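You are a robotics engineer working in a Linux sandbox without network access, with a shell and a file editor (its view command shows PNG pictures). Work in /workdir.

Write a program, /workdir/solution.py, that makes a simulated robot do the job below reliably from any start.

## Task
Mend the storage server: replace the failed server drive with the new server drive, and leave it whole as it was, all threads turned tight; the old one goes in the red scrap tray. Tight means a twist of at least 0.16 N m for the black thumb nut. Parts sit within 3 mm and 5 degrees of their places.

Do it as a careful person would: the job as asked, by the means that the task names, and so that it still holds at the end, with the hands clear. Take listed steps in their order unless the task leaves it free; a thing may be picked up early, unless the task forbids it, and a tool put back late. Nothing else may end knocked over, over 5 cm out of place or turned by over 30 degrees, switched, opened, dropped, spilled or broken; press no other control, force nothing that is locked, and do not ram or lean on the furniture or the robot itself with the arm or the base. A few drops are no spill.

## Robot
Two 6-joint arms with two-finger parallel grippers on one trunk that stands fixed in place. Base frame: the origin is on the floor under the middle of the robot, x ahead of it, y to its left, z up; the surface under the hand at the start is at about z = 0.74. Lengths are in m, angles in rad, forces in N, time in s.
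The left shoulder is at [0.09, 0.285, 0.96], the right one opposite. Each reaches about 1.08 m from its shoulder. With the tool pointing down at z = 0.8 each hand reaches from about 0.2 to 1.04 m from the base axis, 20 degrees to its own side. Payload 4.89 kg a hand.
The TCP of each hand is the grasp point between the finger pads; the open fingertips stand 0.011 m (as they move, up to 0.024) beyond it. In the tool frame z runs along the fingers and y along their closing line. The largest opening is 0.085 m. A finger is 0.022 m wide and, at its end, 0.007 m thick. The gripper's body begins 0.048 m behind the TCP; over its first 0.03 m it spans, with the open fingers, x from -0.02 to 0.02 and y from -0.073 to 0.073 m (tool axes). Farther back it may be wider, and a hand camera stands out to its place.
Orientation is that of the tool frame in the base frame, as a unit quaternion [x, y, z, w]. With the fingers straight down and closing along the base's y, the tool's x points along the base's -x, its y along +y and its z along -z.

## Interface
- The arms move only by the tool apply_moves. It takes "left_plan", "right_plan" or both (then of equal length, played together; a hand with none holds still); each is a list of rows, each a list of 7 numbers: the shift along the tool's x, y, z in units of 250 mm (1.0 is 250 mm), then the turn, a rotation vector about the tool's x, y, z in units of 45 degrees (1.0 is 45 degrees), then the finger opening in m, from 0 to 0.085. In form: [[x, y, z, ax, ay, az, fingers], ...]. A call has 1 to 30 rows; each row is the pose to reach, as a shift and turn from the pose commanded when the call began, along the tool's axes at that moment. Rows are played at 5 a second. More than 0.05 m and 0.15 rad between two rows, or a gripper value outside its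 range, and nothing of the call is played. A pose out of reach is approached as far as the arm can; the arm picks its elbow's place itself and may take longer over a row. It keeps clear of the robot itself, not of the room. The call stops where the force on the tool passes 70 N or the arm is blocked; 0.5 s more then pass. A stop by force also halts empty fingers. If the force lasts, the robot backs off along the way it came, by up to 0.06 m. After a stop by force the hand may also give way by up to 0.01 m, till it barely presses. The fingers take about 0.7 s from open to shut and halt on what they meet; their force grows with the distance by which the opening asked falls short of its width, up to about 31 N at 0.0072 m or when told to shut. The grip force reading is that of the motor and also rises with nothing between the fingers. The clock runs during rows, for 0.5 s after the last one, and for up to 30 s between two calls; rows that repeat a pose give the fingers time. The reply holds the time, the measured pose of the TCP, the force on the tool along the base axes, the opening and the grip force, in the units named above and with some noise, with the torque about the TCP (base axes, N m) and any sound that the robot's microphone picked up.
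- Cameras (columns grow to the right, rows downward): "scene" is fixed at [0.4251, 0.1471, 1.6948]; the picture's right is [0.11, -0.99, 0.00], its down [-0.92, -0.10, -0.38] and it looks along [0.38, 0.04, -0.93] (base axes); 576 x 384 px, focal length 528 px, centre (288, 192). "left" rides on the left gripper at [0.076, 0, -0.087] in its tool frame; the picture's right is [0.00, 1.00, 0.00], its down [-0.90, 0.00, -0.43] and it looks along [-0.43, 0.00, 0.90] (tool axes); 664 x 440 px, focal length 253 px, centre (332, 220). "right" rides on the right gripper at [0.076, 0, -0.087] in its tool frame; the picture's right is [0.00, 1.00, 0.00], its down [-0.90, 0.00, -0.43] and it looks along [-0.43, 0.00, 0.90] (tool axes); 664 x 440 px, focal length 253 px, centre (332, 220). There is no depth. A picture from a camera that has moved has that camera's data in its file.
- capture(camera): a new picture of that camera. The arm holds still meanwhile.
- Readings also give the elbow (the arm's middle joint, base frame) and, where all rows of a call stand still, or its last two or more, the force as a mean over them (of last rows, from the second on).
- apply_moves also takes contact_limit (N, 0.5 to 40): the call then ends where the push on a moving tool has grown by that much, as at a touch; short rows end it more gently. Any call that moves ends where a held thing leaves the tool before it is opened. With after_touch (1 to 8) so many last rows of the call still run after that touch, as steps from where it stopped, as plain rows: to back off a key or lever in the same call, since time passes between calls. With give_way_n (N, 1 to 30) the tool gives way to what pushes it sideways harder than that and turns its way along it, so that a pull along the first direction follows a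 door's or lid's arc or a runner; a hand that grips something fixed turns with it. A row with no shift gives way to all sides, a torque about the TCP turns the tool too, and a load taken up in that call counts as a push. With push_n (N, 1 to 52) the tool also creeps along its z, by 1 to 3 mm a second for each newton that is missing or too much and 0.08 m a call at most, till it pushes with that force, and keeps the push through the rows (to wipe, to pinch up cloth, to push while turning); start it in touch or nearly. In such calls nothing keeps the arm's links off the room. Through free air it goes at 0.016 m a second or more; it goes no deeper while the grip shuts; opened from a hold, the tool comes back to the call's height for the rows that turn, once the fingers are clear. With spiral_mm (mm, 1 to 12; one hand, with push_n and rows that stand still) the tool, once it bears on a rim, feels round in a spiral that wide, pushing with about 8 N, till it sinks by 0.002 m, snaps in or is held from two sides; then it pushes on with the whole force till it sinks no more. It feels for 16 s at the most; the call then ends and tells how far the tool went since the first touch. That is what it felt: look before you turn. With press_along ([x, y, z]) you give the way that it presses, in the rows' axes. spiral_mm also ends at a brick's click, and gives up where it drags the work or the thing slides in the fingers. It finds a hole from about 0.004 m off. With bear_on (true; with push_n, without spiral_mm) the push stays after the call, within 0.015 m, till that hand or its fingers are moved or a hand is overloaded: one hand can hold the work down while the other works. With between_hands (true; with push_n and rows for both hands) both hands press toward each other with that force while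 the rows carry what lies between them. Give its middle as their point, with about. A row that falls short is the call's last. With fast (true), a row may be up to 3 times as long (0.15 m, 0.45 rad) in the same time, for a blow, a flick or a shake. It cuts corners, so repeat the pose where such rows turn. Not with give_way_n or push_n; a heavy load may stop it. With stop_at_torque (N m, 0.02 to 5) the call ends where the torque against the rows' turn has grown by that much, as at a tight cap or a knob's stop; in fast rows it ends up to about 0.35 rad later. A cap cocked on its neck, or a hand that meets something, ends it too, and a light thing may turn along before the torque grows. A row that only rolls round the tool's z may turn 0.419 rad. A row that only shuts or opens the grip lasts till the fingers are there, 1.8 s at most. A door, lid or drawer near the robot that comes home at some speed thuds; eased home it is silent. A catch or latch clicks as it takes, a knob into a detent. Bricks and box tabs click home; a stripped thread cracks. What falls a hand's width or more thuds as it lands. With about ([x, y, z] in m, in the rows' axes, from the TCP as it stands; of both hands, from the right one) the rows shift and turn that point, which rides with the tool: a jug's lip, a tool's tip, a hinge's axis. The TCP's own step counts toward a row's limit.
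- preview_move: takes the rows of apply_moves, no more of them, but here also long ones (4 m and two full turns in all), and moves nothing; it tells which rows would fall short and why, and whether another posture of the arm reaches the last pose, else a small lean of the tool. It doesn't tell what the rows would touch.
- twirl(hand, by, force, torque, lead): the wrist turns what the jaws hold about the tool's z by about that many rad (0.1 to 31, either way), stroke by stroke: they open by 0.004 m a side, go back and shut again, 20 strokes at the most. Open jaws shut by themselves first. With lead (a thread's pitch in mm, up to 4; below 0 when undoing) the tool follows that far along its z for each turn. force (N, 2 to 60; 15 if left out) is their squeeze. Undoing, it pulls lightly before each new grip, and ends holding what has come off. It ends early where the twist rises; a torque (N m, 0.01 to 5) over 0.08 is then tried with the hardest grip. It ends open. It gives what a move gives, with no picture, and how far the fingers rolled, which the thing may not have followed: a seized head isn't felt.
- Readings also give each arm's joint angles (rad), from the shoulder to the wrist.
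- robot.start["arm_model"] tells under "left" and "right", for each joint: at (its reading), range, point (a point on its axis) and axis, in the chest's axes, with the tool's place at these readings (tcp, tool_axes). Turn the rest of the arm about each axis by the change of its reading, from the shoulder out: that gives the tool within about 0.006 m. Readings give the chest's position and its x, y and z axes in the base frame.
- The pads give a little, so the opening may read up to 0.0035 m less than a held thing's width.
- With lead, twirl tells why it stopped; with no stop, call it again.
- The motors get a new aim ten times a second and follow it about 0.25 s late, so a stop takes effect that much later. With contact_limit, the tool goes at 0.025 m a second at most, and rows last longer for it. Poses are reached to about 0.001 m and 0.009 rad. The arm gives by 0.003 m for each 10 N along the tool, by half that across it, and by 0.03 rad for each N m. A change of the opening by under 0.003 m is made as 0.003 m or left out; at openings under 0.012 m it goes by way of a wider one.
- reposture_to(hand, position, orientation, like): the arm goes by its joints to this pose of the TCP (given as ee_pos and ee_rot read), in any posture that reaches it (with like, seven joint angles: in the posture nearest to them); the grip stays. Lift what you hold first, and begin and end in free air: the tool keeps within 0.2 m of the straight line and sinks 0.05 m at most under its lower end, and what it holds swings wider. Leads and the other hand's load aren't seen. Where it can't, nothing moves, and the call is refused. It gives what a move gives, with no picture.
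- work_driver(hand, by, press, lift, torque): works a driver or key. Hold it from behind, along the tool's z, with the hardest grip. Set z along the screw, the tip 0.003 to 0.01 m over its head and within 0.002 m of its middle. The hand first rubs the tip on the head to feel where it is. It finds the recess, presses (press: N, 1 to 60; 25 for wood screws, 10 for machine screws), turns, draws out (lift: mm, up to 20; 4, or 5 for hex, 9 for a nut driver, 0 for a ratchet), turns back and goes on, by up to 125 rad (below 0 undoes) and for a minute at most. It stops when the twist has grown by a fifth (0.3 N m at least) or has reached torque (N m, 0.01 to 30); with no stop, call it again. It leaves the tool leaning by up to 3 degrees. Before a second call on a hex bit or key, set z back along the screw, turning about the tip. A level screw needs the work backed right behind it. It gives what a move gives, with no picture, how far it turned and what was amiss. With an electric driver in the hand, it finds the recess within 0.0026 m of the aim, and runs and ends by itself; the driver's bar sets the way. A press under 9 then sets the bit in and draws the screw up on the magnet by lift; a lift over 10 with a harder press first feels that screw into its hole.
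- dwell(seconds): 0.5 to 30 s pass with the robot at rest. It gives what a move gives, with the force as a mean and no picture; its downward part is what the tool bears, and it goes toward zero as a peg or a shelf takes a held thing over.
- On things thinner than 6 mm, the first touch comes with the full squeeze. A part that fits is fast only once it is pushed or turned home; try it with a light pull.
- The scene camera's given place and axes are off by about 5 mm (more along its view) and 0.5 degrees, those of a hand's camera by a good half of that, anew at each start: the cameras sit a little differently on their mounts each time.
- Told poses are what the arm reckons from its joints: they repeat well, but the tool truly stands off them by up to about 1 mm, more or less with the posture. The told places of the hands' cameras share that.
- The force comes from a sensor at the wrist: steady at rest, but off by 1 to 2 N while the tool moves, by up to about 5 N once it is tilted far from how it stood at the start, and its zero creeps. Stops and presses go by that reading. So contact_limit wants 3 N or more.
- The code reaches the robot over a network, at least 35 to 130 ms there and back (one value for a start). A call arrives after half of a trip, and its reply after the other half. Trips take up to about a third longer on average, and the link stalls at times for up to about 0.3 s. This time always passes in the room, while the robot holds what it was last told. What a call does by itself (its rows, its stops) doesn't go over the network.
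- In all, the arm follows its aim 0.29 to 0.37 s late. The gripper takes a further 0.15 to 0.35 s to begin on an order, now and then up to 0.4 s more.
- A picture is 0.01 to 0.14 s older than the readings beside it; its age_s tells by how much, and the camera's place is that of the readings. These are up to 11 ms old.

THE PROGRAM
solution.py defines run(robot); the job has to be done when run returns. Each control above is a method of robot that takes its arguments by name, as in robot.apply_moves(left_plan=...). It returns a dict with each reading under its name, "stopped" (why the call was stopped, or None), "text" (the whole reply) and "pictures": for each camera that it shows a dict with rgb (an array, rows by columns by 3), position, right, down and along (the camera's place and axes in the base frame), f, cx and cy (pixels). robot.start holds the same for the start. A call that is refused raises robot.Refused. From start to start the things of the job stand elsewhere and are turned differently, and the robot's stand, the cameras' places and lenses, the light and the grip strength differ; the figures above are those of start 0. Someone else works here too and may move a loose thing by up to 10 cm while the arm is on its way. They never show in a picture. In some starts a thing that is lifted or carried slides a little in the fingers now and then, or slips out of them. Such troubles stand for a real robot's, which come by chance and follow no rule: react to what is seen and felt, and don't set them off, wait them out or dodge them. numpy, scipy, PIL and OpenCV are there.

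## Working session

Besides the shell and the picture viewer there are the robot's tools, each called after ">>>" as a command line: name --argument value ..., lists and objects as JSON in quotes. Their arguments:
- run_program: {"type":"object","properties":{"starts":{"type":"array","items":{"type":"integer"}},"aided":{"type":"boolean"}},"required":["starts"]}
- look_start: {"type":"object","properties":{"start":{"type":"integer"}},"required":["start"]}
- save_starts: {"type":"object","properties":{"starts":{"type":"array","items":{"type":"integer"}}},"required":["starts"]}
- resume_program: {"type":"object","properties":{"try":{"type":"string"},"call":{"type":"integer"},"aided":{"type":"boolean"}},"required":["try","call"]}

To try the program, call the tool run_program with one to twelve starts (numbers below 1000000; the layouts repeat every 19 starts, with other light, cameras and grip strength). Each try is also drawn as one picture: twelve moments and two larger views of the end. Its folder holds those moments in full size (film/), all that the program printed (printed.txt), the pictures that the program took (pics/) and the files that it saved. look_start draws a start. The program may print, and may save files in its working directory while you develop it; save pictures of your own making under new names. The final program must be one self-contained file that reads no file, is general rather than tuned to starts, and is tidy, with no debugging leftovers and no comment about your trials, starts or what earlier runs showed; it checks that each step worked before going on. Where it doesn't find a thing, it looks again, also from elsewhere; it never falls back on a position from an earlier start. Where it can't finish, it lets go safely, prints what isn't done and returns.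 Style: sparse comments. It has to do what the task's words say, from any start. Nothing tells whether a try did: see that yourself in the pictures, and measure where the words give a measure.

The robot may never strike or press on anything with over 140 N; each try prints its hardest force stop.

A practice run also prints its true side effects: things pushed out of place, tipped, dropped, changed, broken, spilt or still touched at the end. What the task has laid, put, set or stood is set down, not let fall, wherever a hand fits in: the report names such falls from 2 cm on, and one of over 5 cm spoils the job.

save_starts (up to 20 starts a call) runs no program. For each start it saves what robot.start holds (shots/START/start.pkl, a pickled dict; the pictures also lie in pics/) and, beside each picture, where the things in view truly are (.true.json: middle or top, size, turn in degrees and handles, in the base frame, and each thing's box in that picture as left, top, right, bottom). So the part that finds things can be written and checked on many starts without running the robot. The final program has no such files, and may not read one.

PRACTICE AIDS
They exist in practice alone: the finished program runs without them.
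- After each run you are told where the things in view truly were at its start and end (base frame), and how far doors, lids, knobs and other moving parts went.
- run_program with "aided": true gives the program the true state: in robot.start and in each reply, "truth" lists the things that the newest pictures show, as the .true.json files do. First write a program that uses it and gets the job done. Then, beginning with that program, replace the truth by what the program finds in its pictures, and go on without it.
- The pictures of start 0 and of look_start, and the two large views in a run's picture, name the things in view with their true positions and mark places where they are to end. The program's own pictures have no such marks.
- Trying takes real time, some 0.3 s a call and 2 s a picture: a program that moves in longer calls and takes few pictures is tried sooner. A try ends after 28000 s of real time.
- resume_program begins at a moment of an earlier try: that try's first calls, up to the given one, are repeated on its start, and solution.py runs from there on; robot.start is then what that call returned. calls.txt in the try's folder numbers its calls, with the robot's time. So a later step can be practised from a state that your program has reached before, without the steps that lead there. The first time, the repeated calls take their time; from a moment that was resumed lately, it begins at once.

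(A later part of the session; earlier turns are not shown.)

```bash
cd /workdir; cat dev/p5.py
```

```text
NUT_GRIP, HOOD_GRIP, DRIVE_GRIP = 0.028, 0.027, -0.004
NUT_WIDTH, HANDLE_WIDTH, DRIVE_WIDTH, DRIVE_THICKNESS = 0.0235, 0.016, 0.07, 0.0097
AJAR = 0.04
SNUG, TIGHT = 0.2, 0.3
STROKE = 5.2
FULL_TURNS = 2 * PI * THREAD / PITCH


def near(a, b, distance):
    return a is not None and gap(a, b) < distance and abs(wrap(yaw_of(a) - yaw_of(b))) < 10 * distance + 0.02


class Job:
    def __init__(self, robot):
        self.arms = Arm(robot, 'left'), Arm(robot, 'right')
        self.server = self.spare = self.holder = self.tray = self.hood = self.floor = self.bay = self.stray = None
        self.bench = BENCH
        self.nuts, self.turned, self.blocked, self.balked = {}, {}, [], []

    def use(self, arm):
        for other in self.arms:
            if other is not arm:
                other.park()
        return arm

    def nearest(self, point):
        return self.use(max(self.arms, key=lambda arm: arm.slack(tool((*point, SAFE)))))

    def holding(self):
        return next((arm for arm in self.arms if arm.load), None)

    def boxes(self, besides=None):
        """What stands on the bench, as (frame, half size, top)."""
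        holder = self.spare if self.holder is None else self.holder
        boxes = [(holder, (0.06, 0.043), 0.008), (holder, (0.04, 0.009), 0.034), (self.spare, SPARE.half, SPARE_TOP),
                 (self.tray, TRAY_HALF, TRAY_RIM)] + [(T, NUT.half, NUT_HEIGHT) for T in self.nuts.values()]
        if self.hood is None:
            boxes += [(self.server, HOOD.half, SERVER_TOP), (self.server, HANDLE.half, SERVER_TOP + HANDLE.top)]
        else:
            boxes += [(self.hood, HOOD.half, HOOD_HEIGHT), (self.hood, HANDLE.half, HOOD_HEIGHT + HANDLE.top),
                      (self.server, HOOD.half, SERVER_TOP - HOOD_HEIGHT),
                      (self.server, (0.035, 0.05), SERVER_TOP + BAY_TOP)]
            boxes += [(self.server @ frame((0, y, 0)), (0.004, 0.004), SERVER_TOP + 0.01) for y in STUDS]
        return [(T, half, self.bench + top) for T, half, top in boxes + self.blocked
                if T is not None and (besides is None or gap(T, besides) > 0.02)]

    def obstacles(self):
        """The boxes, with the tray as its four walls."""
        x, y = TRAY_HALF
        walls = [(self.tray @ frame((a, b, 0)), (x - abs(a) + 0.001, y - abs(b) + 0.001), self.bench + TRAY_RIM)
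                 for a, b in ((x, 0), (-x, 0), (0, y), (0, -y))]
        return [box for box in self.boxes() if box[0] is not self.tray] + walls

    def surroundings(self, point):
        """The obstacles, the bench itself, and a wall behind the work, where tall things may stand."""
        back = max(self.server[0, 3] + 0.11, point[0] + 0.08)
        return self.obstacles() + [(self.server, (1, 1), self.bench - 0.01), (frame((back + 1, 0, 0)), (1, 1), HIGH)]

    def choose(self, grips, stations, opening=None, arms=None):
        """The arm and the first of the grips with which it gets to all stations with room to spare."""
        best = (-np.inf, None, None)
        for rank, grip in enumerate(grips):
            poses = [station @ grip for station in stations]
            room = 1.0 if opening is None else clearance(poses[0], opening, self.boxes(stations[0]))
            for arm in self.arms if arms is None else arms:
                ease = arm.ease(poses)
                merit = min(ease, room, 0.02) + 0.01 * ease - 0.0005 * rank
                if merit > best[0]:
                    best = (merit, arm, grip)
        if best[0] < -0.008:
            raise Trouble('no hand gets there')
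        return best[1:]

    # Finding things

    def survey(self):
        """Finds the server, the new drive, the tray and the bare bench from high up."""
        for x, y in ((0.6, 0.2), (0.7, 0.17), (0.5, 0.25), (0.7, 0.3)):
            for arm in sorted(self.arms, key=lambda a: a.height):
                arm.travel(tool((x, y * arm.side, 1.15)))
            views = [arm.look() for arm in self.arms]
            middle = np.array([0.72, 0, self.bench])
            servers, spares, trays = [], [], []
            for view in views:
                for _, T in search(view, HOOD_PATTERN, middle + SERVER_TOP * UP, 0.32, ALL_YAWS, 0.003, 2):
                    fitted, share = fit([view], HOOD_EDGES, T, FREE)
                    servers.append((share, frame((*fitted[:2, 3], T[2, 3]), yaw_of(fitted))))
                spares += holders(view, middle + SPARE_TOP * UP, 0.35, ALL_YAWS)
                trays += search(view, TRAY_PATTERN, middle + TRAY_RIM * UP, 0.35, ALL_YAWS, 0.004)
            for name, found, least in (('server', servers, 0.62), ('spare', spares, 0.55), ('tray', trays, 0.75)):
                score, T = max(found, key=lambda m: m[0], default=(0, None))
                known = getattr(self, name)
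                if score > least:
                    setattr(self, name, T if known is None else like(T, known))
            if all(T is not None for T in (self.server, self.spare, self.tray)):
                self.floor = Floor(views, np.r_[self.server[:2, 3], self.bench])
                return
        raise Trouble('the server, the new drive or the tray is not to be seen')

    def calibrate_camera(self, arm):
        self.use(arm)
        views = []
        for x, y, z, yaw, lean in ((-0.04, 0, 0.14, 0, 0), (0, -0.04, 0.075, -1.4, 0), (0.02, 0, 0.075, 0, 0),
                                   (0, 0.04, 0.075, 1.4, 0), (0, 0, 0.085, 0, 0.4)):
            arm.travel(tool(self.server[:3, 3] + (x, y, z), yaw, lean))
            views.append(arm.look())
        hood = calibrate(views, self.server, arm.mount, self.server[2, 3])
        if hood is None:
            self.survey()
            raise Trouble('the views of the hood disagree')
        self.server = hood
        self.bench = hood[2, 3] - SERVER_TOP

    def look_around(self, arm, see, guess):
        for x, y, yaw in ((0, 0, 0), (-0.03, 0.1, 0.5), (-0.03, -0.1, -0.5), (0.08, 0, 0), (-0.12, 0, 0)):
            arm.travel(tool((guess[0, 3] + x, guess[1, 3] + y, HIGH), yaw))
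            found = see(arm.look(), guess)
            if found is not None:
                return found
        raise Trouble('it is not to be seen')

    def sight(self, arm, see, guess, stance):
        """Hovers at stance(thing) until the thing is seen where it was expected."""
        for _ in range(5):
            self.use(arm).travel(stance(guess))
            found = see(arm.look(), guess)
            if near(found, guess, 0.01):
                return found
            guess = self.look_around(arm, see, guess) if found is None else found
        raise Trouble('it does not keep still')

    def approach(self, see, guess, plan, opening):
        """Puts open fingers round a thing. plan(thing) gives the arm and the tool's pose in the thing's frame."""
        for _ in range(5):
            arm, grip = plan(guess)
            arm.opening = opening
            hover = raised(grip, 0.035)
            found = self.sight(arm, see, guess, lambda T: T @ raised(hover, 0.005))
            if near(found, guess, 0.02):
                if arm.height > (found @ hover)[2, 3] + 0.025:
                    arm.lower(found @ hover)
                    arm.move(arm.aim)
                    guess, found = found, see(arm.look(), found)
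                if near(found, guess, 0.02):
                    arm.move(arm.within(found @ hover))
                    arm.lower(found @ grip)
                    return arm, found
            guess = guess if found is None else found
        raise Trouble('it does not keep still')

    # Places for what is taken off

    def hood_place(self):
        yaws = yaw_of(self.server) + np.radians([0, 15, -15, 30, -30, 45, -45, 60, -60, 75, -75, 90, -90])
        for spot in self.floor.places(self.boxes(), HOOD.half, yaws, 0.03, self.server[:3, 3]):
            spot = raised(spot, HOOD_HEIGHT)
            try:
                self.hood_grip(spot, self.server)
            except Trouble:
                continue
            return spot
        raise Trouble('there is no room for the hood')

    def hood_grip(self, *stations):
        grips = [tool(UP * HOOD_GRIP, side * PI / 2, lean) for lean in (0, 0.25) for side in (-1, 1)]
        if yaw_of(self.server) < 0:
            grips = [frame(yaw=PI) @ grip for grip in grips]
        lifted = [at_height(T, CLEAR + HOOD_HEIGHT) for T in stations]
        return self.choose(grips, list(stations) + lifted, AJAR)

    def nut_place(self, arm, grip):
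        """A frame on the bench where this arm, with this grip on a nut, has room."""
        boxes = self.boxes()
        if self.bay is None:
            boxes.append((self.hood_place(), HOOD.half, self.bench))
        grips = [grip, tool(grip[:3, 3] * (-1, 1, 1), 0, -lean_of(grip))]
        for spot in self.floor.places(boxes, (0, 0), [0], 0.05, arm.pose[:3, 3]):
            for yaw in (0, 0.5, -0.5, 1.0, -1.0, 1.5, -1.5):
                poses = [spot @ frame(yaw=yaw) @ grip for grip in grips]
                if (arm.ease(poses + [at_height(poses[0], SAFE)]) > 0.02
                        and all(clearance(pose, AJAR, boxes) > 0.012 for pose in poses)):
                    return spot @ frame(yaw=yaw)
        raise Trouble('there is no room for the nut')

    def set_down(self, arm, pose, opening=AJAR):
        arm.travel(pose)
        try:
            arm.lower(raised(pose, 0.018))
            if not -0.008 < arm.touch(pose, 0.01) < 0.016:
                raise Trouble('the bench is not where it should be')
        except Trouble:
            if arm.load:
                self.blocked.append((pose, (0.02, 0.02), 0.03))
            raise
        arm.jaws(opening)

    # Parts that have got away

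    def search_centres(self):
        around = place(self.server, [(-0.11, 0, 0), (0.09, 0, 0), (0, 0.16, 0), (0, -0.16, 0)])
        return [self.stray[:2, 3], *around[:, :2]]

    def look_about(self, centre, height=SAFE):
        """Views of a spot from the front, from above and from both sides."""
        arm = self.nearest(centre)
        arm.opening = WIDE
        aside, ahead = 0.05 + 0.7 * (height - SAFE), np.clip(self.server[0, 3] + 0.1 - centre[0], 0, 0.07)
        views = []
        for x, y, yaw in ((0, -aside, 1.5), (-aside, 0, 0), (ahead, 0, 0), (0, aside, -1.5)):
            arm.rise(height)
            arm.travel(tool((*centre + (x, y), height), yaw))
            views.append(arm.look())
        return views

    def roomiest(self, candidates, boxes, arms):
        """The arm, pose and width, among (pose, width, cost), that leave room for the hand and have not failed."""
        def merit(arm, pose, width, cost):
            cost += 3 * sum(alike(pose, other) for other in self.balked)
            return 500 * arm.room(pose, width, boxes) - cost + 0.05 * (pose[0, 2] + np.cos(yaw_of(pose)))
        return max(((arm, *c) for c in candidates for arm in arms), key=lambda c: merit(*c))[:3]

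    def pinch(self, part, T, candidates, boxes):
        arm, pose, width = self.roomiest(candidates, boxes, self.arms)
        self.use(arm).opening = opening_for(width)
        before = pose @ frame((0, 0, -0.03))
        arm.travel(raised(before, 0.04))
        self.balked.append(pose)
        arm.lower(before)
        if arm.move(pose, 0.0015, limit=4):
            arm.move(raised(arm.aim, 0.002))
        arm.grasp(part, T, width, 0.006 if part is NUT else 0.0018)
        self.balked.pop()
        return arm

    # The nuts

    def stud_grip(self, server, stud, arms=None):
        grips = [tool((0, stud, NUT_GRIP), yaw - yaw_of(server)) for yaw in (0, 0.8, -0.8)]
        return self.choose(grips, [server, raised(server, 0.03)], arms=arms)

    def reach_stud(self, stud):
        """Puts open fingers round the nut on this stud."""
        def see(view, guess):
            server = see_server(view, guess)
            if near(server, guess, 0.01) and stud_is_bare(view, server, stud):
                raise Lost('the nut is not on its stud', server @ frame((0, stud, 0)))
            return server
        arm, self.server = self.approach(see, self.server, lambda T: self.stud_grip(T, stud), AJAR)
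        return arm

    def break_loose(self, arm):
        """One long stroke: twirl's swing back can drag the nut along, and would jam one that is still tight."""
        position, azimuth = arm.aim[:3, 3].copy(), arm.wrist(arm.aim)[1]
        arm.move(tool(position, azimuth - STROKE / 2))
        arm.jaws(SHUT)
        if abs(arm.width - NUT_WIDTH) > 0.004:
            raise Trouble('the fingers missed the nut')
        position += UP * PITCH * STROKE / (2 * PI)
        arm.move(tool(position, azimuth + STROKE / 2))
        arm.jaws(AJAR)
        arm.move(tool(position, azimuth - 0.4))

    def unscrew(self, arm):
        self.break_loose(arm)
        for _ in range(6):
            stopped, _ = arm.twirl(-31)
            if stopped:
                break
        if 'come off' not in stopped:
            raise Trouble('the nut does not come off')
        nut = frame(arm.pose[:3, 3] - NUT_GRIP * UP)
        if abs(arm.width - NUT_WIDTH) > 0.004:
            raise Lost('the nut is not in the fingers', nut)
        arm.hold(NUT, nut)
        if arm.is_caught():
            arm.jaws(AJAR)
            raise Trouble('the nut is still on its thread')
        return arm

    def put_nut(self, arm):
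        grip = righting(arm.held)
        spot = self.nut_place(arm, grip)
        self.set_down(arm, spot @ grip)
        self.stray = spot
        arm.move(raised(arm.aim, 0.04), 0.01)

    def stand_nut(self, arm, stud):
        self.put_nut(arm)
        nut = see_nut(arm.look(), self.stray)
        if nut is None:
            raise Trouble('the nut does not stand upright')
        self.nuts[stud], self.stray = nut, None

    def spot_nut(self, centre, stud):
        """A loose nut near the centre, on the bench or on the hood."""
        views = self.look_about(centre)
        known = [*self.nuts.values(), self.server @ frame((0, -stud, 0))]
        solids = [corners(T, NUT, 0.002) for T in known] + [corners(self.server, HANDLE, 0.002)]
        found = []
        for on_hood in (True, False):
            views = [view.without(solids if on_hood else [corners(self.server, SERVER, 0.002)]) for view in views]
            for point in dark_spots(views, np.r_[centre, self.bench + SERVER_TOP * on_hood]):
                if covers(self.server, HOOD.half, point) == on_hood:
                    likeness, nut = nut_posture(views, point)
                    plain = self.floor.is_bare(point) or covers(self.server, np.add(HOOD.half, 0.06), point)
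                    if likeness > (0.55 if plain else 0.72):
                        found.append((likeness - gap(nut, self.stray), nut))
        return max(found, key=lambda m: m[0], default=(0, None))[1]

    def find_nut(self, stud):
        for centre in self.search_centres():
            nut = self.spot_nut(centre, stud)
            if nut is not None and np.linalg.norm(nut[:2, 3] - centre) > 0.04:
< truncated lines 316-423 >
...uesses) if hood is not None), None)

    def pick_hood(self, destination):
        def plan(hood):
            self.hood = hood
            return self.hood_grip(hood, destination)
        guess = self.server if self.hood is None else self.hood
        if self.stray is not None:
            guess = frame((*self.stray[:2, 3], guess[2, 3]), yaw_of(self.stray))
            guess = self.look_around(self.nearest(guess[:2, 3]), self.see_loose_hood, guess)
        arm, hood = self.approach(self.see_loose_hood, guess, plan, AJAR)
        arm.grasp(HOOD, hood, HANDLE_WIDTH)
        self.stray = None
        if arm.is_caught(0.02, 12):
            arm.jaws(AJAR)
            raise Lost('the hood sticks', hood)
        return arm

    def hood_off(self):
        if not self.holding() and self.stray is None:
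            self.survey()
        spot = self.hood_place()
        arm = self.holding() or self.pick_hood(spot)
        self.set_down(arm, delivering(spot, arm.held))
        self.hood = spot

    def hood_on(self):
        arm = self.holding() or self.pick_hood(self.server)
        aside = frame((-0.13, 0, 0))
        self.server = self.sight(arm, see_case, self.server, lambda T: delivering(T @ aside, arm.held))
        arm.travel(delivering(self.server, arm.held))
        for height in (0.045, 0.02):
            hood = see_hood(arm.look(at_load=True), arm.pose @ arm.held, (0.003, 0.01, 0.01, 0.1, 0.01, 0.01))
            if hood is None:
                raise Trouble('the hood in the hand is not to be seen')
            arm.hold(HOOD, hood)
            pose = delivering(self.server, arm.held)
            arm.move(arm.within(at_height(pose, arm.height)))
            arm.lower(raised(pose, height))
            arm.align(raised(pose, height))
        if arm.seek(pose, 0.016, 0.005, 0.008) < -0.006:
            raise Trouble('the hood has missed the server')
        arm.jaws(AJAR)
        self.stray = self.server
        arm.travel(pose)
        hood = see_hood(arm.look(), self.server)
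        if not near(hood, self.server, 0.004) or hood[2, 3] > self.server[2, 3] + 0.0025 or tilt_of(hood) > 0.02:
            raise Trouble('the hood is not seated')
        self.hood = self.stray = None

    # The drives

    def inspect_bays(self, bays=BAYS):
        """The colour of the strip in each bay, or None."""
        arm, grip = self.choose([tool(UP * 0.07, 0, 0.2)], [self.server])
        arm.opening = WIDE
        self.server = self.sight(arm, lambda view, T: see_case(view, T, bays), self.server, lambda T: T @ grip)
        view = arm.look()
        return {bay: strip_colour(view, self.slot(bay)) for bay in BAYS}

    def find_failed_drive(self):
        failed = [bay for bay, colour in self.inspect_bays().items() if colour == 'red']
        if len(failed) != 1:
            raise Trouble('no single drive is marked red')
        self.bay = failed[0]

    def other_bays(self):
        return [bay for bay in BAYS if bay != self.bay]

    def slot(self, bay):
        return self.server @ frame((0, bay, BAY_TOP))

    def may_lie(self, part, drive, slack):
        """Whether this drive could be here: borne by something, and not where one of the others is."""
        lowest, middle = corners(drive, part)[:, 2].min(), place(drive, DRIVE_MIDDLE)
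        tops = [top for T, half, top in self.boxes() if covers(T, np.add(half, 0.05), middle)]
        other = (self.tray, TRAY_HALF) if part is SPARE else (self.spare, (0.03, 0.015))
        return (self.bench - slack < lowest < max(tops, default=self.bench + 0.01) + slack
                and not covers(*other, middle)
                and all(np.linalg.norm(place(drive, point) - place(self.slot(bay), point)) > 0.012
                        for bay in self.other_bays() for point in (UP * 0, DRIVE_MIDDLE)))

    def find_drive(self, part):
        def see(views):
            return loose_drive(views, part.colour, self.stray, self.obstacles(), partial(self.may_lie, part))
        for centre in self.search_centres():
            views = self.look_about(centre, HIGH)
            score, drive = see(views)
            if score > 18:
                height = max(SAFE, corners(drive, part)[:, 2].max() + 0.08)
                score, drive = see(views + self.look_about(place(drive, DRIVE_MIDDLE)[:2], height))
            if score > 45:
                return drive
            if self.inspect_bays(self.other_bays())[self.bay] == part.colour:
                return self.slot(self.bay)
        raise Trouble(f'the {part.name} is not to be seen')

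    def put_drive(self, arm):
        """Puts a drive down from whatever grip: the failed one in the tray, the new one with room for the next grip."""
        if arm.load is FAILED:
            spots, yaws = [raised(self.tray, TRAY_FLOOR - TRAY_RIM)], (-PI / 2, PI / 2)
        else:
            spots = self.floor.places(self.boxes(), (0.04, 0.04), [yaw_of(self.server)], 0.05, self.server[:3, 3])
            spots, yaws = list(spots)[:100:5], np.arange(-3, 5) * PI / 4
        boxes = self.surroundings(spots[0][:3, 3])
        candidates = []
        for pose, cost in restings(arm.load, arm.held, arm.width):
            sequels = sorted(drive_pinches(SPARE, pose @ arm.held), key=lambda c: c[2])[:2] if arm.load is SPARE else []
            for (rank, spot), yaw in product(enumerate(spots), yaws):
                station = spot @ frame(yaw=yaw)
                room = max((arm.room(station @ sequel, width, boxes) for sequel, width, _ in sequels), default=0)
                candidates.append((station @ pose, arm.width, cost + 0.05 * rank + 0.2 * abs(yaw) - 200 * room))
        _, pose, width = self.roomiest(candidates, boxes, [arm])
        self.set_down(arm, pose, opening_for(width))
        self.stray = pose @ arm.held
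        arm.move(arm.aim @ frame((0, 0, -0.035)), 0.01)

    def recover_drive(self, part, is_settled):
        for _ in range(6):
            if not self.holding():
                drive = self.find_drive(part)
                if is_settled(drive):
                    self.stray = None
                    return drive
                self.stray = drive
                arm = self.pinch(part, drive, drive_pinches(part, drive), self.surroundings(place(drive, DRIVE_MIDDLE)))
                if arm.is_caught(0.02, 15):
                    self.balked.append(arm.pose)
                    arm.release()
                    raise Trouble(f'the {part.name} is caught')
            self.put_drive(self.holding())
        raise Trouble(f'the {part.name} does not settle')

    def laying(self, tray, arms=None):
        """The arm, and the tool's pose when the failed drive has been laid flat in the tray."""
        grips = []
        for skew in (0, 0.12, -0.12):
            for turn, lean in ((0, 0.5), (PI, -0.5)):
                for heading in (0, PI):
                    pinch = frame((0, 0, TRAY_FLOOR - TRAY_RIM + 0.016), heading) @ frame((-0.037, 0, 0), skew)
                    grips.append(pinch @ tool((0, 0, 0), turn, lean) @ frame((0, 0, -0.009)))
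        return self.choose(grips, [tray, raised(tray, 0.1)], 0.08, arms)

    def pull_drive(self):
        def plan(server):
            arms = []
            for arm in self.arms:
                try:
                    arms.append(self.laying(self.tray, [arm])[0])
                except Trouble:
                    pass
            grips = [tool((0, self.bay, BAY_TOP + DRIVE_GRIP), side * PI / 2) for side in (-1, 1)]
            return self.choose(grips[::-1] if yaw_of(server) < 0 else grips, [server, raised(server, 0.09)], arms=arms)
        arm, self.server = self.approach(see_case, self.server, plan, WIDE)
        arm.grasp(FAILED, self.slot(self.bay), DRIVE_WIDTH)
        arm.move(raised(arm.aim, 0.012), 0.001)
        arm.move(raised(arm.aim, 0.065), 0.01)
        return arm

    def lay_drive(self, arm):
        """Stands the hanging drive on the tray's floor and lets it down flat about its lower end."""
        end = self.tray @ self.laying(self.tray, [arm])[1]
        ahead = end[:3, 2] * (1, 1, 0) / np.linalg.norm(end[:2, 2])
        floor = self.bench + TRAY_FLOOR
        length = DRIVE_LENGTH - 0.013
        tip = place(end, (0, 0, 0.009)) + length * ahead

        def pivoted(angle):
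            pinch = tip - length * np.cos(angle) * ahead
            pinch[2] = floor + length * np.sin(angle) + 0.005 * np.cos(angle)
            return frame(pinch - place(end, (0, 0, 0.009))) @ end
        steep = PI / 2 - abs(lean_of(end))
        arm.travel(pivoted(steep))
        arm.lower(raised(pivoted(steep), 0.025))
        if not tray_is_there(arm.look(), self.tray):
            raise Trouble('the tray has moved')
        above = arm.touch(pivoted(steep), 0.012)
        if not -0.01 < above < 0.022:
            raise Trouble('the floor of the tray is not where it should be')
        length += above / np.sin(steep)
        arm.play([pivoted(angle) for angle in np.linspace(steep, np.arcsin(0.01 / length), 24)])
        arm.jaws(0.08)

    def sight_tray(self, arm):
        self.tray = self.sight(arm, see_tray, self.tray, lambda T: tool(T[:3, 3] + (0.04, 0, 0)))

    def is_scrapped(self, drive):
        self.sight_tray(self.nearest(self.tray[:2, 3]))
        return all(covers(self.tray, TRAY_HALF, corner) for corner in corners(drive, FAILED))

    def is_in_bay(self, drive):
        return np.linalg.norm((drive - self.slot(self.bay))[:3, 3]) < 0.004

    def drive_out(self):
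        if self.stray is not None:
            drive = self.recover_drive(FAILED, lambda T: self.is_in_bay(T) or self.is_scrapped(T))
            if not self.is_in_bay(drive):
                return
        arm = self.holding() or self.pull_drive()
        self.sight_tray(arm)
        self.lay_drive(arm)
        self.stray = self.tray
        self.sight_tray(arm)
        if tray_is_empty(arm.look(), self.tray):
            raise Trouble('the failed drive is not seen in the tray')
        self.stray = None

    def stands_free(self, drive):
        return tilt_of(drive) < 0.06 and clearance(drive @ tool(UP * 0.002, 0, 0.2), 0.03, self.boxes()) > 0.004

    def pick_spare(self, slot):
        def plan(spare):
            self.spare = spare
            grips = [tool(UP * 0.002, 0, lean) for lean in (0.2, 0.3, 0.4, 0.5, 0.6, 0)]
            return self.choose(grips, [spare, raised(spare, 0.05), slot, raised(slot, 0.08)], 0.03)
        self.stray = self.spare
        arm, spare = self.approach(see_spare, self.spare, plan, 0.03)
        arm.grasp(SPARE, spare, DRIVE_THICKNESS)
        self.spare = self.stray = None
        if self.holder is None:
            self.holder = spare
        arm.move(raised(arm.aim, 0.05), 0.008)
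        return arm

    def measure_drive(self, arm, stance):
        """Finds how the drive hangs in the fingers, against the bench beside the server."""
        for offset in ((-0.11, 0, 0), (-0.14, 0.04, 0), (-0.08, 0.12, 0)):
            arm.travel(stance(self.server @ frame(offset)))
            drive = held_drive(arm.look(at_load=True), arm.pose @ arm.held)
            if drive is not None:
                return arm.hold(SPARE, drive)
        raise Trouble('the drive in the hand is not to be seen')

    def drive_in(self):
        if self.stray is not None:
            self.spare = None
            drive = self.recover_drive(SPARE, self.stands_free)
            self.spare = frame(drive[:3, 3], yaw_of(drive))
        arm = self.holding() or self.pick_spare(self.slot(self.bay))

        def over(server):
            return delivering(server @ frame((0, self.bay, BAY_TOP)), arm.held, (0, 0, -DRIVE_LENGTH))

        def see(view, guess):
            return see_case(view, guess, self.other_bays())
        self.measure_drive(arm, over)
        self.server = self.sight(arm, see, self.server, over)
        arm.move(arm.within(at_height(over(self.server), arm.height)))
        arm.move(arm.within(raised(over(self.server), 0.11)), 0.01)
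        arm.lower(raised(over(self.server), 0.078))
        arm.move(arm.aim)
        server = see(arm.look(), self.server)
        if not near(server, self.server, 0.004):
            raise Trouble('the server has moved')
        self.server, pose = server, over(server)
        arm.heard = ''
        arm.seek(raised(pose, 0.03), 0.042, 0.01, 0.0)
        arm.touch(at_height(arm.aim, pose[2, 3] + 0.006), 0.0)
        for force in (20, 35):
            arm.play([arm.aim] * 15, push_n=force, press_along=[float(v) for v in -arm.pose[2, :3]])
            if 'snap' in arm.heard or abs(arm.height - pose[2, 3]) < 0.0015:
                return arm.jaws(0.02)
        raise Trouble('the drive is not home')

    def check_drives(self):
        if set(self.inspect_bays().values()) != {'green'}:
            raise Trouble('not every bay shows a sound drive')

    # The job

    def steps(self):
        return [('finding the parts', self.survey),
                *((f'checking the {arm.hand} camera', partial(self.calibrate_camera, arm)) for arm in self.arms),
                ('finding free bench', self.survey),
                *((f'taking off nut {k}', partial(self.nut_off, stud)) for k, stud in enumerate(STUDS, 1)),
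                ('taking off the hood', self.hood_off),
                ('finding the failed drive', self.find_failed_drive),
                ('scrapping the failed drive', self.drive_out),
                ('fitting the new drive', self.drive_in),
                ('checking the drives', self.check_drives),
                ('putting on the hood', self.hood_on),
                *((f'tightening nut {k}', partial(self.nut_on, stud)) for k, stud in enumerate(STUDS, 1))]

    def back_off(self):
        for arm in self.arms:
            if not arm.load and arm.opening == SHUT:
                arm.release()
            arm.rise()

    def attempt(self, name, step, tries=5):
        for _ in range(tries):
            try:
                self.back_off()
                step()
                return True
            except Exception as trouble:
                print(f'{name}: {trouble}')
                if isinstance(trouble, Lost):
                    self.stray = trouble.where
        return False

    def put_away(self):
        arm = self.holding()
        if arm.load is NUT:
            self.put_nut(arm)
        elif arm.load is HOOD:
            self.set_down(arm, delivering(self.hood_place(), arm.held))
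        else:
            self.put_drive(arm)

    def withdraw(self):
        for arm in self.arms:
            if arm.load:
                arm.touch(at_height(arm.aim, self.bench + NUT_GRIP))
                arm.release()
            arm.park()


def run(robot):
    job = Job(robot)
    steps = job.steps()
    while steps and job.attempt(*steps[0]):
        del steps[0]
    if job.holding():
        job.attempt('setting down the load', job.put_away, 1)
    job.attempt('drawing back', job.withdraw)
    print('Not done: ' + ', '.join(name for name, _ in steps) if steps else 'The server is mended.')
```

```bash
cd /workdir; sed -n 312,428p dev/p5.py; echo ------; cat dev/p4.py
```

```text
    def find_nut(self, stud):
        for centre in self.search_centres():
            nut = self.spot_nut(centre, stud)
            if nut is not None and np.linalg.norm(nut[:2, 3] - centre) > 0.04:
                nut = self.spot_nut(nut[:2, 3], stud)
            if nut is not None:
                return nut
        raise Trouble('the nut is not to be seen')

    def recover_nut(self, stud):
        """Finds a nut that has got away and stands it up, by one swing of the hand after another."""
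        self.nuts.pop(stud, None)
        self.turned.pop(stud, None)
        for count in range(6):
            if not self.holding():
                nut = self.find_nut(stud)
                if count and tilt_of(nut) < 0.1 and gap(nut, self.stray) < 0.02:
                    self.nuts[stud], self.stray = frame(nut[:3, 3]), None
                    return
                boxes = [box for box in self.surroundings(nut[:3, 3]) if not covers(*box[:2], nut[:3, 3])]
                arm = self.pinch(NUT, nut, nut_pinches(nut, self.server), boxes)
                if gap(nut, self.server @ frame((0, stud, 0))) < 0.005 and arm.is_caught():
                    arm.jaws(AJAR)
                    self.unscrew(self.reach_stud(stud))
            self.put_nut(self.holding())
        raise Trouble('the nut does not stand up')

    def nut_off(self, stud):
        if self.stray is not None:
            self.recover_nut(stud)
        else:
            self.stand_nut(self.holding() or self.unscrew(self.reach_stud(stud)), stud)

    def pick_nut(self, stud):
        def see(view, guess):
            nut = see_nut(view, guess)
            if nut is None:
                raise Lost('the nut is not where it was put', guess)
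            return nut
        seat = frame(place(self.server, (0, stud, 0.03)))
        grips = [tool(UP * NUT_GRIP, yaw) for yaw in (0, 0.5, -0.5, 1.0, -1.0, 1.5, -1.5)]
        arm, nut = self.approach(see, self.nuts[stud], lambda T: self.choose(grips, [T, seat], AJAR), AJAR)
        arm.grasp(NUT, nut, NUT_WIDTH)
        del self.nuts[stud]
        return arm

    def seat_nut(self, arm, stud):
        grip = self.stud_grip(self.server, stud, [arm])[1]
        self.server = self.sight(arm, see_server, self.server, lambda T: raised(T @ grip, 0.045))
        # A touch on the plain sheet beside the stud tells how deep the nut sits in the fingers.
        beside = self.server @ frame((-0.03, -0.06 * stud, 0)) @ grip
        arm.move(raised(beside, 0.03))
        arm.lower(raised(beside, 0.014))
        depth = NUT_GRIP + arm.touch(beside)
        if abs(depth - NUT_GRIP) > 0.012:
            raise Trouble('the hood is not where it should be')
        arm.move(raised(arm.aim, 0.022), 0.01)
        arm.move(raised(self.server @ grip, depth - 0.006))
        view = arm.look(at_load=True)
        guess = frame(arm.pose[:3, 3] - depth * UP, yaw_of(arm.pose))
        nut = held_nut(view, guess)
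        view.mask(corners(guess, NUT, 0.003))
        server = see_server(view, self.server)
        if not near(server, self.server, 0.003):
            raise Trouble('the server has moved')
        try:
            if nut is None:
                raise Trouble('the nut sits askew in the fingers')
            arm.hold(NUT, nut)
            seat = frame(place(server, (0, stud, THREAD)), yaw_of(nut))
            if arm.seek(delivering(seat, arm.held), 0.01, 0.0013, 0.004) < -0.003:
                raise Trouble('the nut has missed the stud')
        except Trouble:
            if arm.load:
                self.stand_nut(arm, stud)
            raise
        arm.jaws(AJAR)
        arm.move(at_height(arm.aim, seat[2, 3] + NUT_GRIP))
        self.turned[stud] = 0.0
        return arm

    def nut_on(self, stud):
        if self.stray is not None:
            self.recover_nut(stud)
        if stud in self.turned:
            arm = self.reach_stud(stud)
        else:
            arm = self.seat_nut(self.holding() or self.pick_nut(stud), stud)
        stopped = ''
        while not stopped and self.turned[stud] < 1.4 * FULL_TURNS:
            stopped, rolled = arm.twirl(31, torque=SNUG)
            self.turned[stud] += max(rolled, 1.0)
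        if stopped and 'rose to the torque' not in stopped:
            raise Trouble('turning the nut was cut short')
        if not stopped or self.turned[stud] < 0.8 * FULL_TURNS:
            arm = self.unscrew(self.reach_stud(stud))
            del self.turned[stud]
            self.stand_nut(arm, stud)
            raise Trouble('the nut did not run down its thread')
        if not any('rose to the torque' in arm.twirl(1, torque=TIGHT)[0] for _ in range(3)):
            raise Trouble('the nut does not get tight')
        arm.jaws(AJAR)

    # The hood

    def see_loose_hood(self, view, guess):
        """The hood, be it on the bench, in its place or askew on the server."""
        level = frame(guess[:3, 3], yaw_of(guess))
        guesses = [guess] + [at_height(level, self.bench + z) for z in (HOOD_HEIGHT, SERVER_TOP, SERVER_TOP + 0.025)]
        guesses += [raised(self.server, -0.08) @ twist([0, 0, 0, *tilt, 0]) @ frame(0.09 * UP)
                    for tilt in ((0, 0.65), (0, -0.65), (0.55, 0), (-0.55, 0))]
        return next((hood for hood in (see_hood(view, T) for T in guesses) if hood is not None), None)

    def pick_hood(self, destination):
        def plan(hood):
            self.hood = hood
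            return self.hood_grip(hood, destination)
------


SHUT, WIDE = 0.0, 0.085
SAFE, CLEAR, HIGH = BENCH + 0.19, BENCH + 0.146, BENCH + 0.27
LEANS = (0, -0.3, 0.3, -0.55, 0.55, -0.8)
SEEK = [(0, 0, 0)] + [(r * np.cos(a), r * np.sin(a), 0) for r, count in ((0.0012, 6), (0.0024, 12))
                      for a in np.linspace(0, 2 * PI, count, endpoint=False)]


class Trouble(Exception):
    """A step did not work; it may be tried again."""


class Lost(Trouble):
    """A part is not where it should be; `where` is its last known frame."""

    def __init__(self, text, where):
        super().__init__(text)
        self.where = where


def hand_spheres(pose, opening):
    """The hand as spheres: centres and radii."""
    half = opening / 2
    spheres = [(0, 0, -0.07, 0.022), (0, 0, -0.14, 0.056), (0, 0, -0.19, 0.056), (0, 0, -0.24, 0.06),
               (0.08, 0, -0.1, 0.03)]
    spheres += [(0.044 * np.cos(a), 0.044 * np.sin(a), -0.095, 0.012) for a in np.arange(16) * PI / 8]
    for side in (-1, 1):
        spheres += [(0, side * (half + 0.002), 0.008, 0.012), (0, side * (half + 0.006), -0.015, 0.014),
                    (0, side * (half + 0.012), -0.04, 0.018), (0, side * (0.044 + half / 4), -0.065, 0.02)]
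        spheres += [(x, side * (half + 0.0035), finger_tip(opening) - 0.002, 0.005) for x in (-0.008, 0.008)]
    spheres = np.array(spheres)
    return place(pose, spheres[:, :3]), spheres[:, 3]


def spacing(centres, radii, boxes):
    """Least distance between spheres and upright boxes (frame, half size, top)."""
    least = np.inf
    for T, size, top in boxes:
        local = (centres[:, :2] - T[:2, 3]) @ frame(yaw=yaw_of(T))[:2, :2]
        beyond = np.maximum(np.column_stack([np.abs(local) - size, centres[:, 2] - top]), 0)
        least = min(least, np.min(np.linalg.norm(beyond, axis=1) - radii))
    return least


def clearance(pose, opening, boxes):
    return spacing(*hand_spheres(pose, opening), boxes)


def delivering(target, held, point=(0, 0, 0)):
    """The tool pose that brings a thing, held at `held` in the tool's frame, to the target."""
    pose = target @ np.linalg.inv(held)
    pose = tool((0, 0, 0), yaw_of(pose), lean_of(pose))
    pose[:3, 3] = place(target, point) - place(pose @ held, point)
    return pose


def fingertips(pose, opening=SHUT):
    """The height of the fingers' lowest corner."""
    half = opening / 2 + 0.007
    return place(pose, [(x, y, finger_tip(opening)) for x in (-0.011, 0.011) for y in (-half, half)])[:, 2].min()


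def righting(held):
    """The tool's pose over the origin at which a held nut comes down most nearly upright."""
    pose = min((tool((0, 0, 0), 0, lean) for lean in LEANS), key=lambda T: tilt_of(T @ held) + 0.3 * abs(lean_of(T)))
    nut = pose @ held
    return frame((*-place(nut, KNURL)[:2], -min(underside(nut), fingertips(pose)))) @ pose


def nut_pinches(nut, walls):
    """(Pose, width, cost) for a lying nut, square to it or to the walls; the cost is mainly the tilt left in it."""
    count = 4 if 0.1 < tilt_of(nut) < 3 else 12
    yaws = [*yaw_of(nut) + np.arange(count) * 2 * PI / count, *yaw_of(walls) + np.arange(4) * PI / 2]
    for yaw, lean, shift in product(yaws, LEANS, (0, -0.005, 0.005)):
        pose = tool(place(nut, KNURL), yaw, lean) @ frame((shift - 0.007 * lean, 0, -0.0185))
        pose = raised(pose, max(0, underside(nut) + 0.002 - fingertips(pose)))
        held = np.linalg.inv(pose) @ nut
        if abs(place(held, KNURL)[0]) < 0.007:
            yield pose, 0.021, tilt_of(righting(held) @ held) + 0.2 * abs(lean) + 150 * abs(shift)


def restings(part, held, width):
    """(Pose over the origin, cost) for putting a held drive down: the new one should stand, the failed one lie."""
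    for turn in ((0, 0), (PI / 2, 0), (-PI / 2, 0), (0, PI / 2), (0, -PI / 2)):
        rest = twist([0, 0, 0, *turn, 0]) @ frame(-DRIVE_MIDDLE)
        pose = rest @ np.linalg.inv(held)
        if slant_of(pose) < 1.0:
            pose = delivering(rest, held, DRIVE_MIDDLE)
            lowest = min(corners(rest, part)[:, 2].min(), fingertips(pose, width))
            if part is SPARE:
                yield raised(pose, -lowest), 4 * any(turn) + slant_of(pose) ** 2
            else:
                # The tray may be too far off for an upright hand.
                yield raised(pose, -lowest), 2 * (not turn[0]) + 4 * (slant_of(pose) - 0.6) ** 2


def drive_pinches(part, drive):
    """(Pose, width, cost) for a loose drive, by its faces or by its narrow sides."""
    outermost = corners(drive, part)
    for quarter, angle, z in product(range(4), np.arange(24) * PI / 12, (-0.012, -0.03, -0.05, -0.07, -0.088)):
        width = DRIVE_SIZE[1 - quarter % 2]
        for x in (0,) if quarter % 2 else (-0.023, 0, 0.023):
            pose = drive @ tool((x, 0, z), quarter * PI / 2, angle) @ frame((0, 0, 0.009 - finger_tip(width)))
            lift = max(0, outermost[:, 2].min() + 0.001 - fingertips(pose, width))
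            pose = raised(pose, lift)
            if slant_of(pose) < 0.9 and lift < 0.0115 and place(np.linalg.inv(pose), outermost)[:, 2].min() > -0.035:
                costs = [cost for _, cost in restings(part, np.linalg.inv(pose) @ drive, width)]
                lever = gap(pose, drive @ frame(DRIVE_MIDDLE))
                yield pose, width, min(costs, default=9) + slant_of(pose) ** 2 + 30 * lift + 3 * lever


def opening_for(width):
    return min(width + 0.019, WIDE)


def alike(a, b):
    """Whether two tool poses put the fingers in much the same place."""
    return gap(a, b) < 0.02 and a[:3, 2] @ b[:3, 2] > 0.95 and abs(a[:3, 1] @ b[:3, 1]) > 0.8


class Arm:
    def __init__(self, robot, hand):
        self.robot, self.hand = robot, hand
        self.side = 1 if hand == 'left' else -1
        self.shoulder = np.array([0.06, 0.42 * self.side, 0.96])
        self.rest = tool((0.45, 0.47 * self.side, 1.1))
        self.mount = np.zeros(6)
        self.opening, self.heard = WIDE, ''
        self.load = self.held = self.gauge = None
        self.read(robot.start)

    def read(self, reply):
        self.pose = frame(reply[self.hand + '_ee_pos'])
        self.pose[:3, :3] = Rotation.from_quat(reply[self.hand + '_ee_rot']).as_matrix()
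        self.aim = self.pose
        self.width = reply[self.hand + '_gripper_width']
        self.squeeze = reply[self.hand + '_grip_force']
        self.heard += ' '.join(line for line in reply.get('text', '').splitlines() if line.startswith('heard'))
        stopped = reply.get('stopped') or ''
        if self.load and (self.width < 0.5 * self.gauge or 'left the tool' in stopped):
            part, self.load = self.load, None
            raise Lost(f'the {part.name} slipped out of the fingers', self.pose @ self.held)
        return stopped

    @property
    def height(self):
        return self.pose[2, 3]

    def wrist(self, pose):
        """The wrist's place seen from the shoulder, and the azimuth of the arm's plane."""
        v = pose[:3, 3] - 0.242 * pose[:3, 2] - self.shoulder
        return v, np.arctan2(v[1], v[0]) + self.side * np.arcsin(0.134 / max(np.hypot(v[0], v[1]), 0.14))

    def yaw(self, pose):
        azimuth = self.wrist(pose)[1]
        return azimuth + wrap(yaw_of(pose) - azimuth)

    def joints(self, pose):
        """The wrist's middle joint and the forearm's end, seen from the shoulder."""
        v, azimuth = self.wrist(pose)
        normal = np.array([-np.sin(azimuth), np.cos(azimuth), 0])
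        link = np.cross(pose[:3, 2], normal)
        v = v - 0.1 * link / np.linalg.norm(link)
        return v, v - normal * (v @ normal)

    def slack(self, pose):
        """How much farther the arm could stretch at this pose."""
        return 0.817 - np.linalg.norm(self.joints(pose)[1])

    def ease(self, poses):
        if any(abs(self.yaw(pose) - self.wrist(pose)[1]) > 2.93 for pose in poses):
            return -1.0
        return min(self.slack(pose) for pose in poses)

    def room(self, pose, width, boxes):
        """What reach and obstacles leave to spare for a grip of this width, up to what is enough."""
        return min(self.ease([pose, at_height(pose, SAFE)]), clearance(pose, opening_for(width), boxes),
                   spacing(self.shoulder + np.linspace(*self.joints(pose), 4), 0.075, boxes), 0.006)

    def within(self, pose):
        """The pose, drawn towards the shoulder as far as reach demands."""
        pose = pose.copy()
        while self.slack(pose) < 0.006 and gap(pose, frame(self.shoulder)) > 0.3:
            pose[:2, 3] += 0.002 * (self.shoulder[:2] - pose[:2, 3]) / gap(pose, frame(self.shoulder))
        return pose

    def play(self, poses, **options):
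        rows = []
        for pose in poses:
            step = untwist(np.linalg.inv(self.aim) @ pose)
            rows.append([float(v) for v in (*step[:3] / 0.25, *step[3:] / (PI / 4), self.opening)])
        stopped = self.read(self.robot.apply_moves(**{self.hand + '_plan': rows}, **options))
        # Rows count from the commanded pose, of which the reading is only a rough measure.
        error = untwist(np.linalg.inv(poses[-1]) @ self.pose)
        if not stopped and 'push_n' not in options and np.linalg.norm(error[:3]) < 0.003:
            self.aim = poses[-1] @ twist(0.3 * error)
        return stopped

    def line(self, target, step):
        start, end = (np.r_[T[:3, 3], self.yaw(T), lean_of(T), roll_of(T)] for T in (self.aim, target))
        change = end - start
        count = int(np.ceil(max(np.linalg.norm(change[:3]) / step, np.linalg.norm(change[3:]) / 0.13, 1)))
        return [tool(v[:3], *v[3:]) for v in start + change * np.arange(1, count + 1)[:, None] / count]

    def move(self, target, step=0.04, limit=None, loose=False):
        """Goes straight to the target, or as straight as reach allows if loose; returns whether a touch ended it."""
        options = {'contact_limit': limit} if limit else {}
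        short = 0
        while short < 3:
            poses = [self.within(pose) if loose else pose for pose in self.line(target, step)]
            last = len(poses) <= 22
            stopped = self.play(poses[:22] + poses[-1:] * (2 if last and not limit else 0), **options)
            if limit and 'as much as was asked' in stopped:
                return True
            if stopped:
                raise Trouble(f'the {self.hand} arm was stopped')
            if np.linalg.norm(self.pose[:3, 3] - poses[:22][-1][:3, 3]) > 0.004:
                short += 1
            elif last:
                return False
        raise Trouble(f'the {self.hand} arm fell short')

    def align(self, target):
        for _ in range(3):
            self.move(target)
            if gap(self.pose, target) < 0.0005:
                return

    def lower(self, target):
        """Goes to a pose where nothing should be in the way, feeling for what is."""
        for _ in range(2):
            if not self.move(target, 0.004, limit=5) or self.height < target[2, 3] + 0.002:
                return
            self.move(raised(self.aim, 0.004))
        raise Trouble('something is in the way')

    def touch(self, target, beyond=0.008):
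        """Goes down slowly till it bears; returns how far above the target that was."""
        if not self.move(raised(target, -beyond), 0.0015, limit=4):
            return -np.inf
        return self.height - target[2, 3]

    def is_caught(self, lift=0.012, force=6):
        """Lifts the load a little; tells whether something holds it back."""
        return self.move(raised(self.aim, lift), 0.002, limit=force)

    def seek(self, target, lift, tolerance, beyond):
        """Lowers the load to the target, trying round about it for as long as it catches higher up."""
        for offset in SEEK:
            pose = frame(offset) @ target
            self.align(raised(pose, lift))
            above = self.touch(pose, beyond)
            if above < tolerance:
                return above
            lift = above + 0.004
            self.move(raised(self.aim, 0.004))
        raise Trouble(f'the {self.load.name} does not go into its place')

    def cruising(self, pose):
        """The height at which the hand and its load clear everything on the bench."""
        if not self.load:
            return SAFE
        return max(SAFE, CLEAR + pose[2, 3] - corners(pose @ self.held, self.load)[:, 2].min())

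    def rise(self, height=0.0):
        height = max(height, self.cruising(self.aim))
        if self.height < height - 0.003:
            self.move(at_height(self.aim, height), 0.02, loose=True)

    def travel(self, target):
        """Goes over everything to the target, or to above it."""
        height = max(self.cruising(target), self.cruising(tool(target[:3, 3], 0, lean_of(self.aim))))
        self.rise(height)
        self.move(at_height(target, max(height, target[2, 3])), 0.025 if self.load else 0.035, loose=True)

    def park(self):
        if gap(self.pose, self.rest) > 0.01:
            self.travel(self.rest)

    def jaws(self, opening):
        self.opening, self.load = opening, None
        self.play([self.aim] * 2)

    def release(self):
        self.jaws(min(self.width + 0.015, WIDE))

    def hold(self, part, T):
        self.load, self.held, self.gauge = part, np.linalg.inv(self.pose) @ T, self.width

    def grasp(self, part, T, width, tolerance=0.0035):
        opening = self.opening
        self.jaws(SHUT)
        if abs(self.width - width) > tolerance:
            self.jaws(opening)
            raise Trouble(f'the fingers missed the {part.name}')
        self.hold(part, T)

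    def twirl(self, by, **options):
        """Turns a nut along its thread; returns why that stopped and how far the fingers rolled."""
        reply = self.robot.twirl(hand=self.hand, by=by, force=30, lead=float(np.sign(by)) * PITCH * 1000, **options)
        stopped = self.read(reply)
        self.opening = SHUT if self.squeeze > 5 else self.width
        return stopped, abs(np.sum(reply.get('fingers rolled', 0.0)))

    def look(self, at_load=False):
        picture = self.robot.capture(camera=self.hand)['pictures'][self.hand]
        view = View(picture, self.mount, self.pose, self.width)
        if self.load and not at_load:
            view.mask(corners(self.pose @ self.held, self.load, 0.003))
        return view
```

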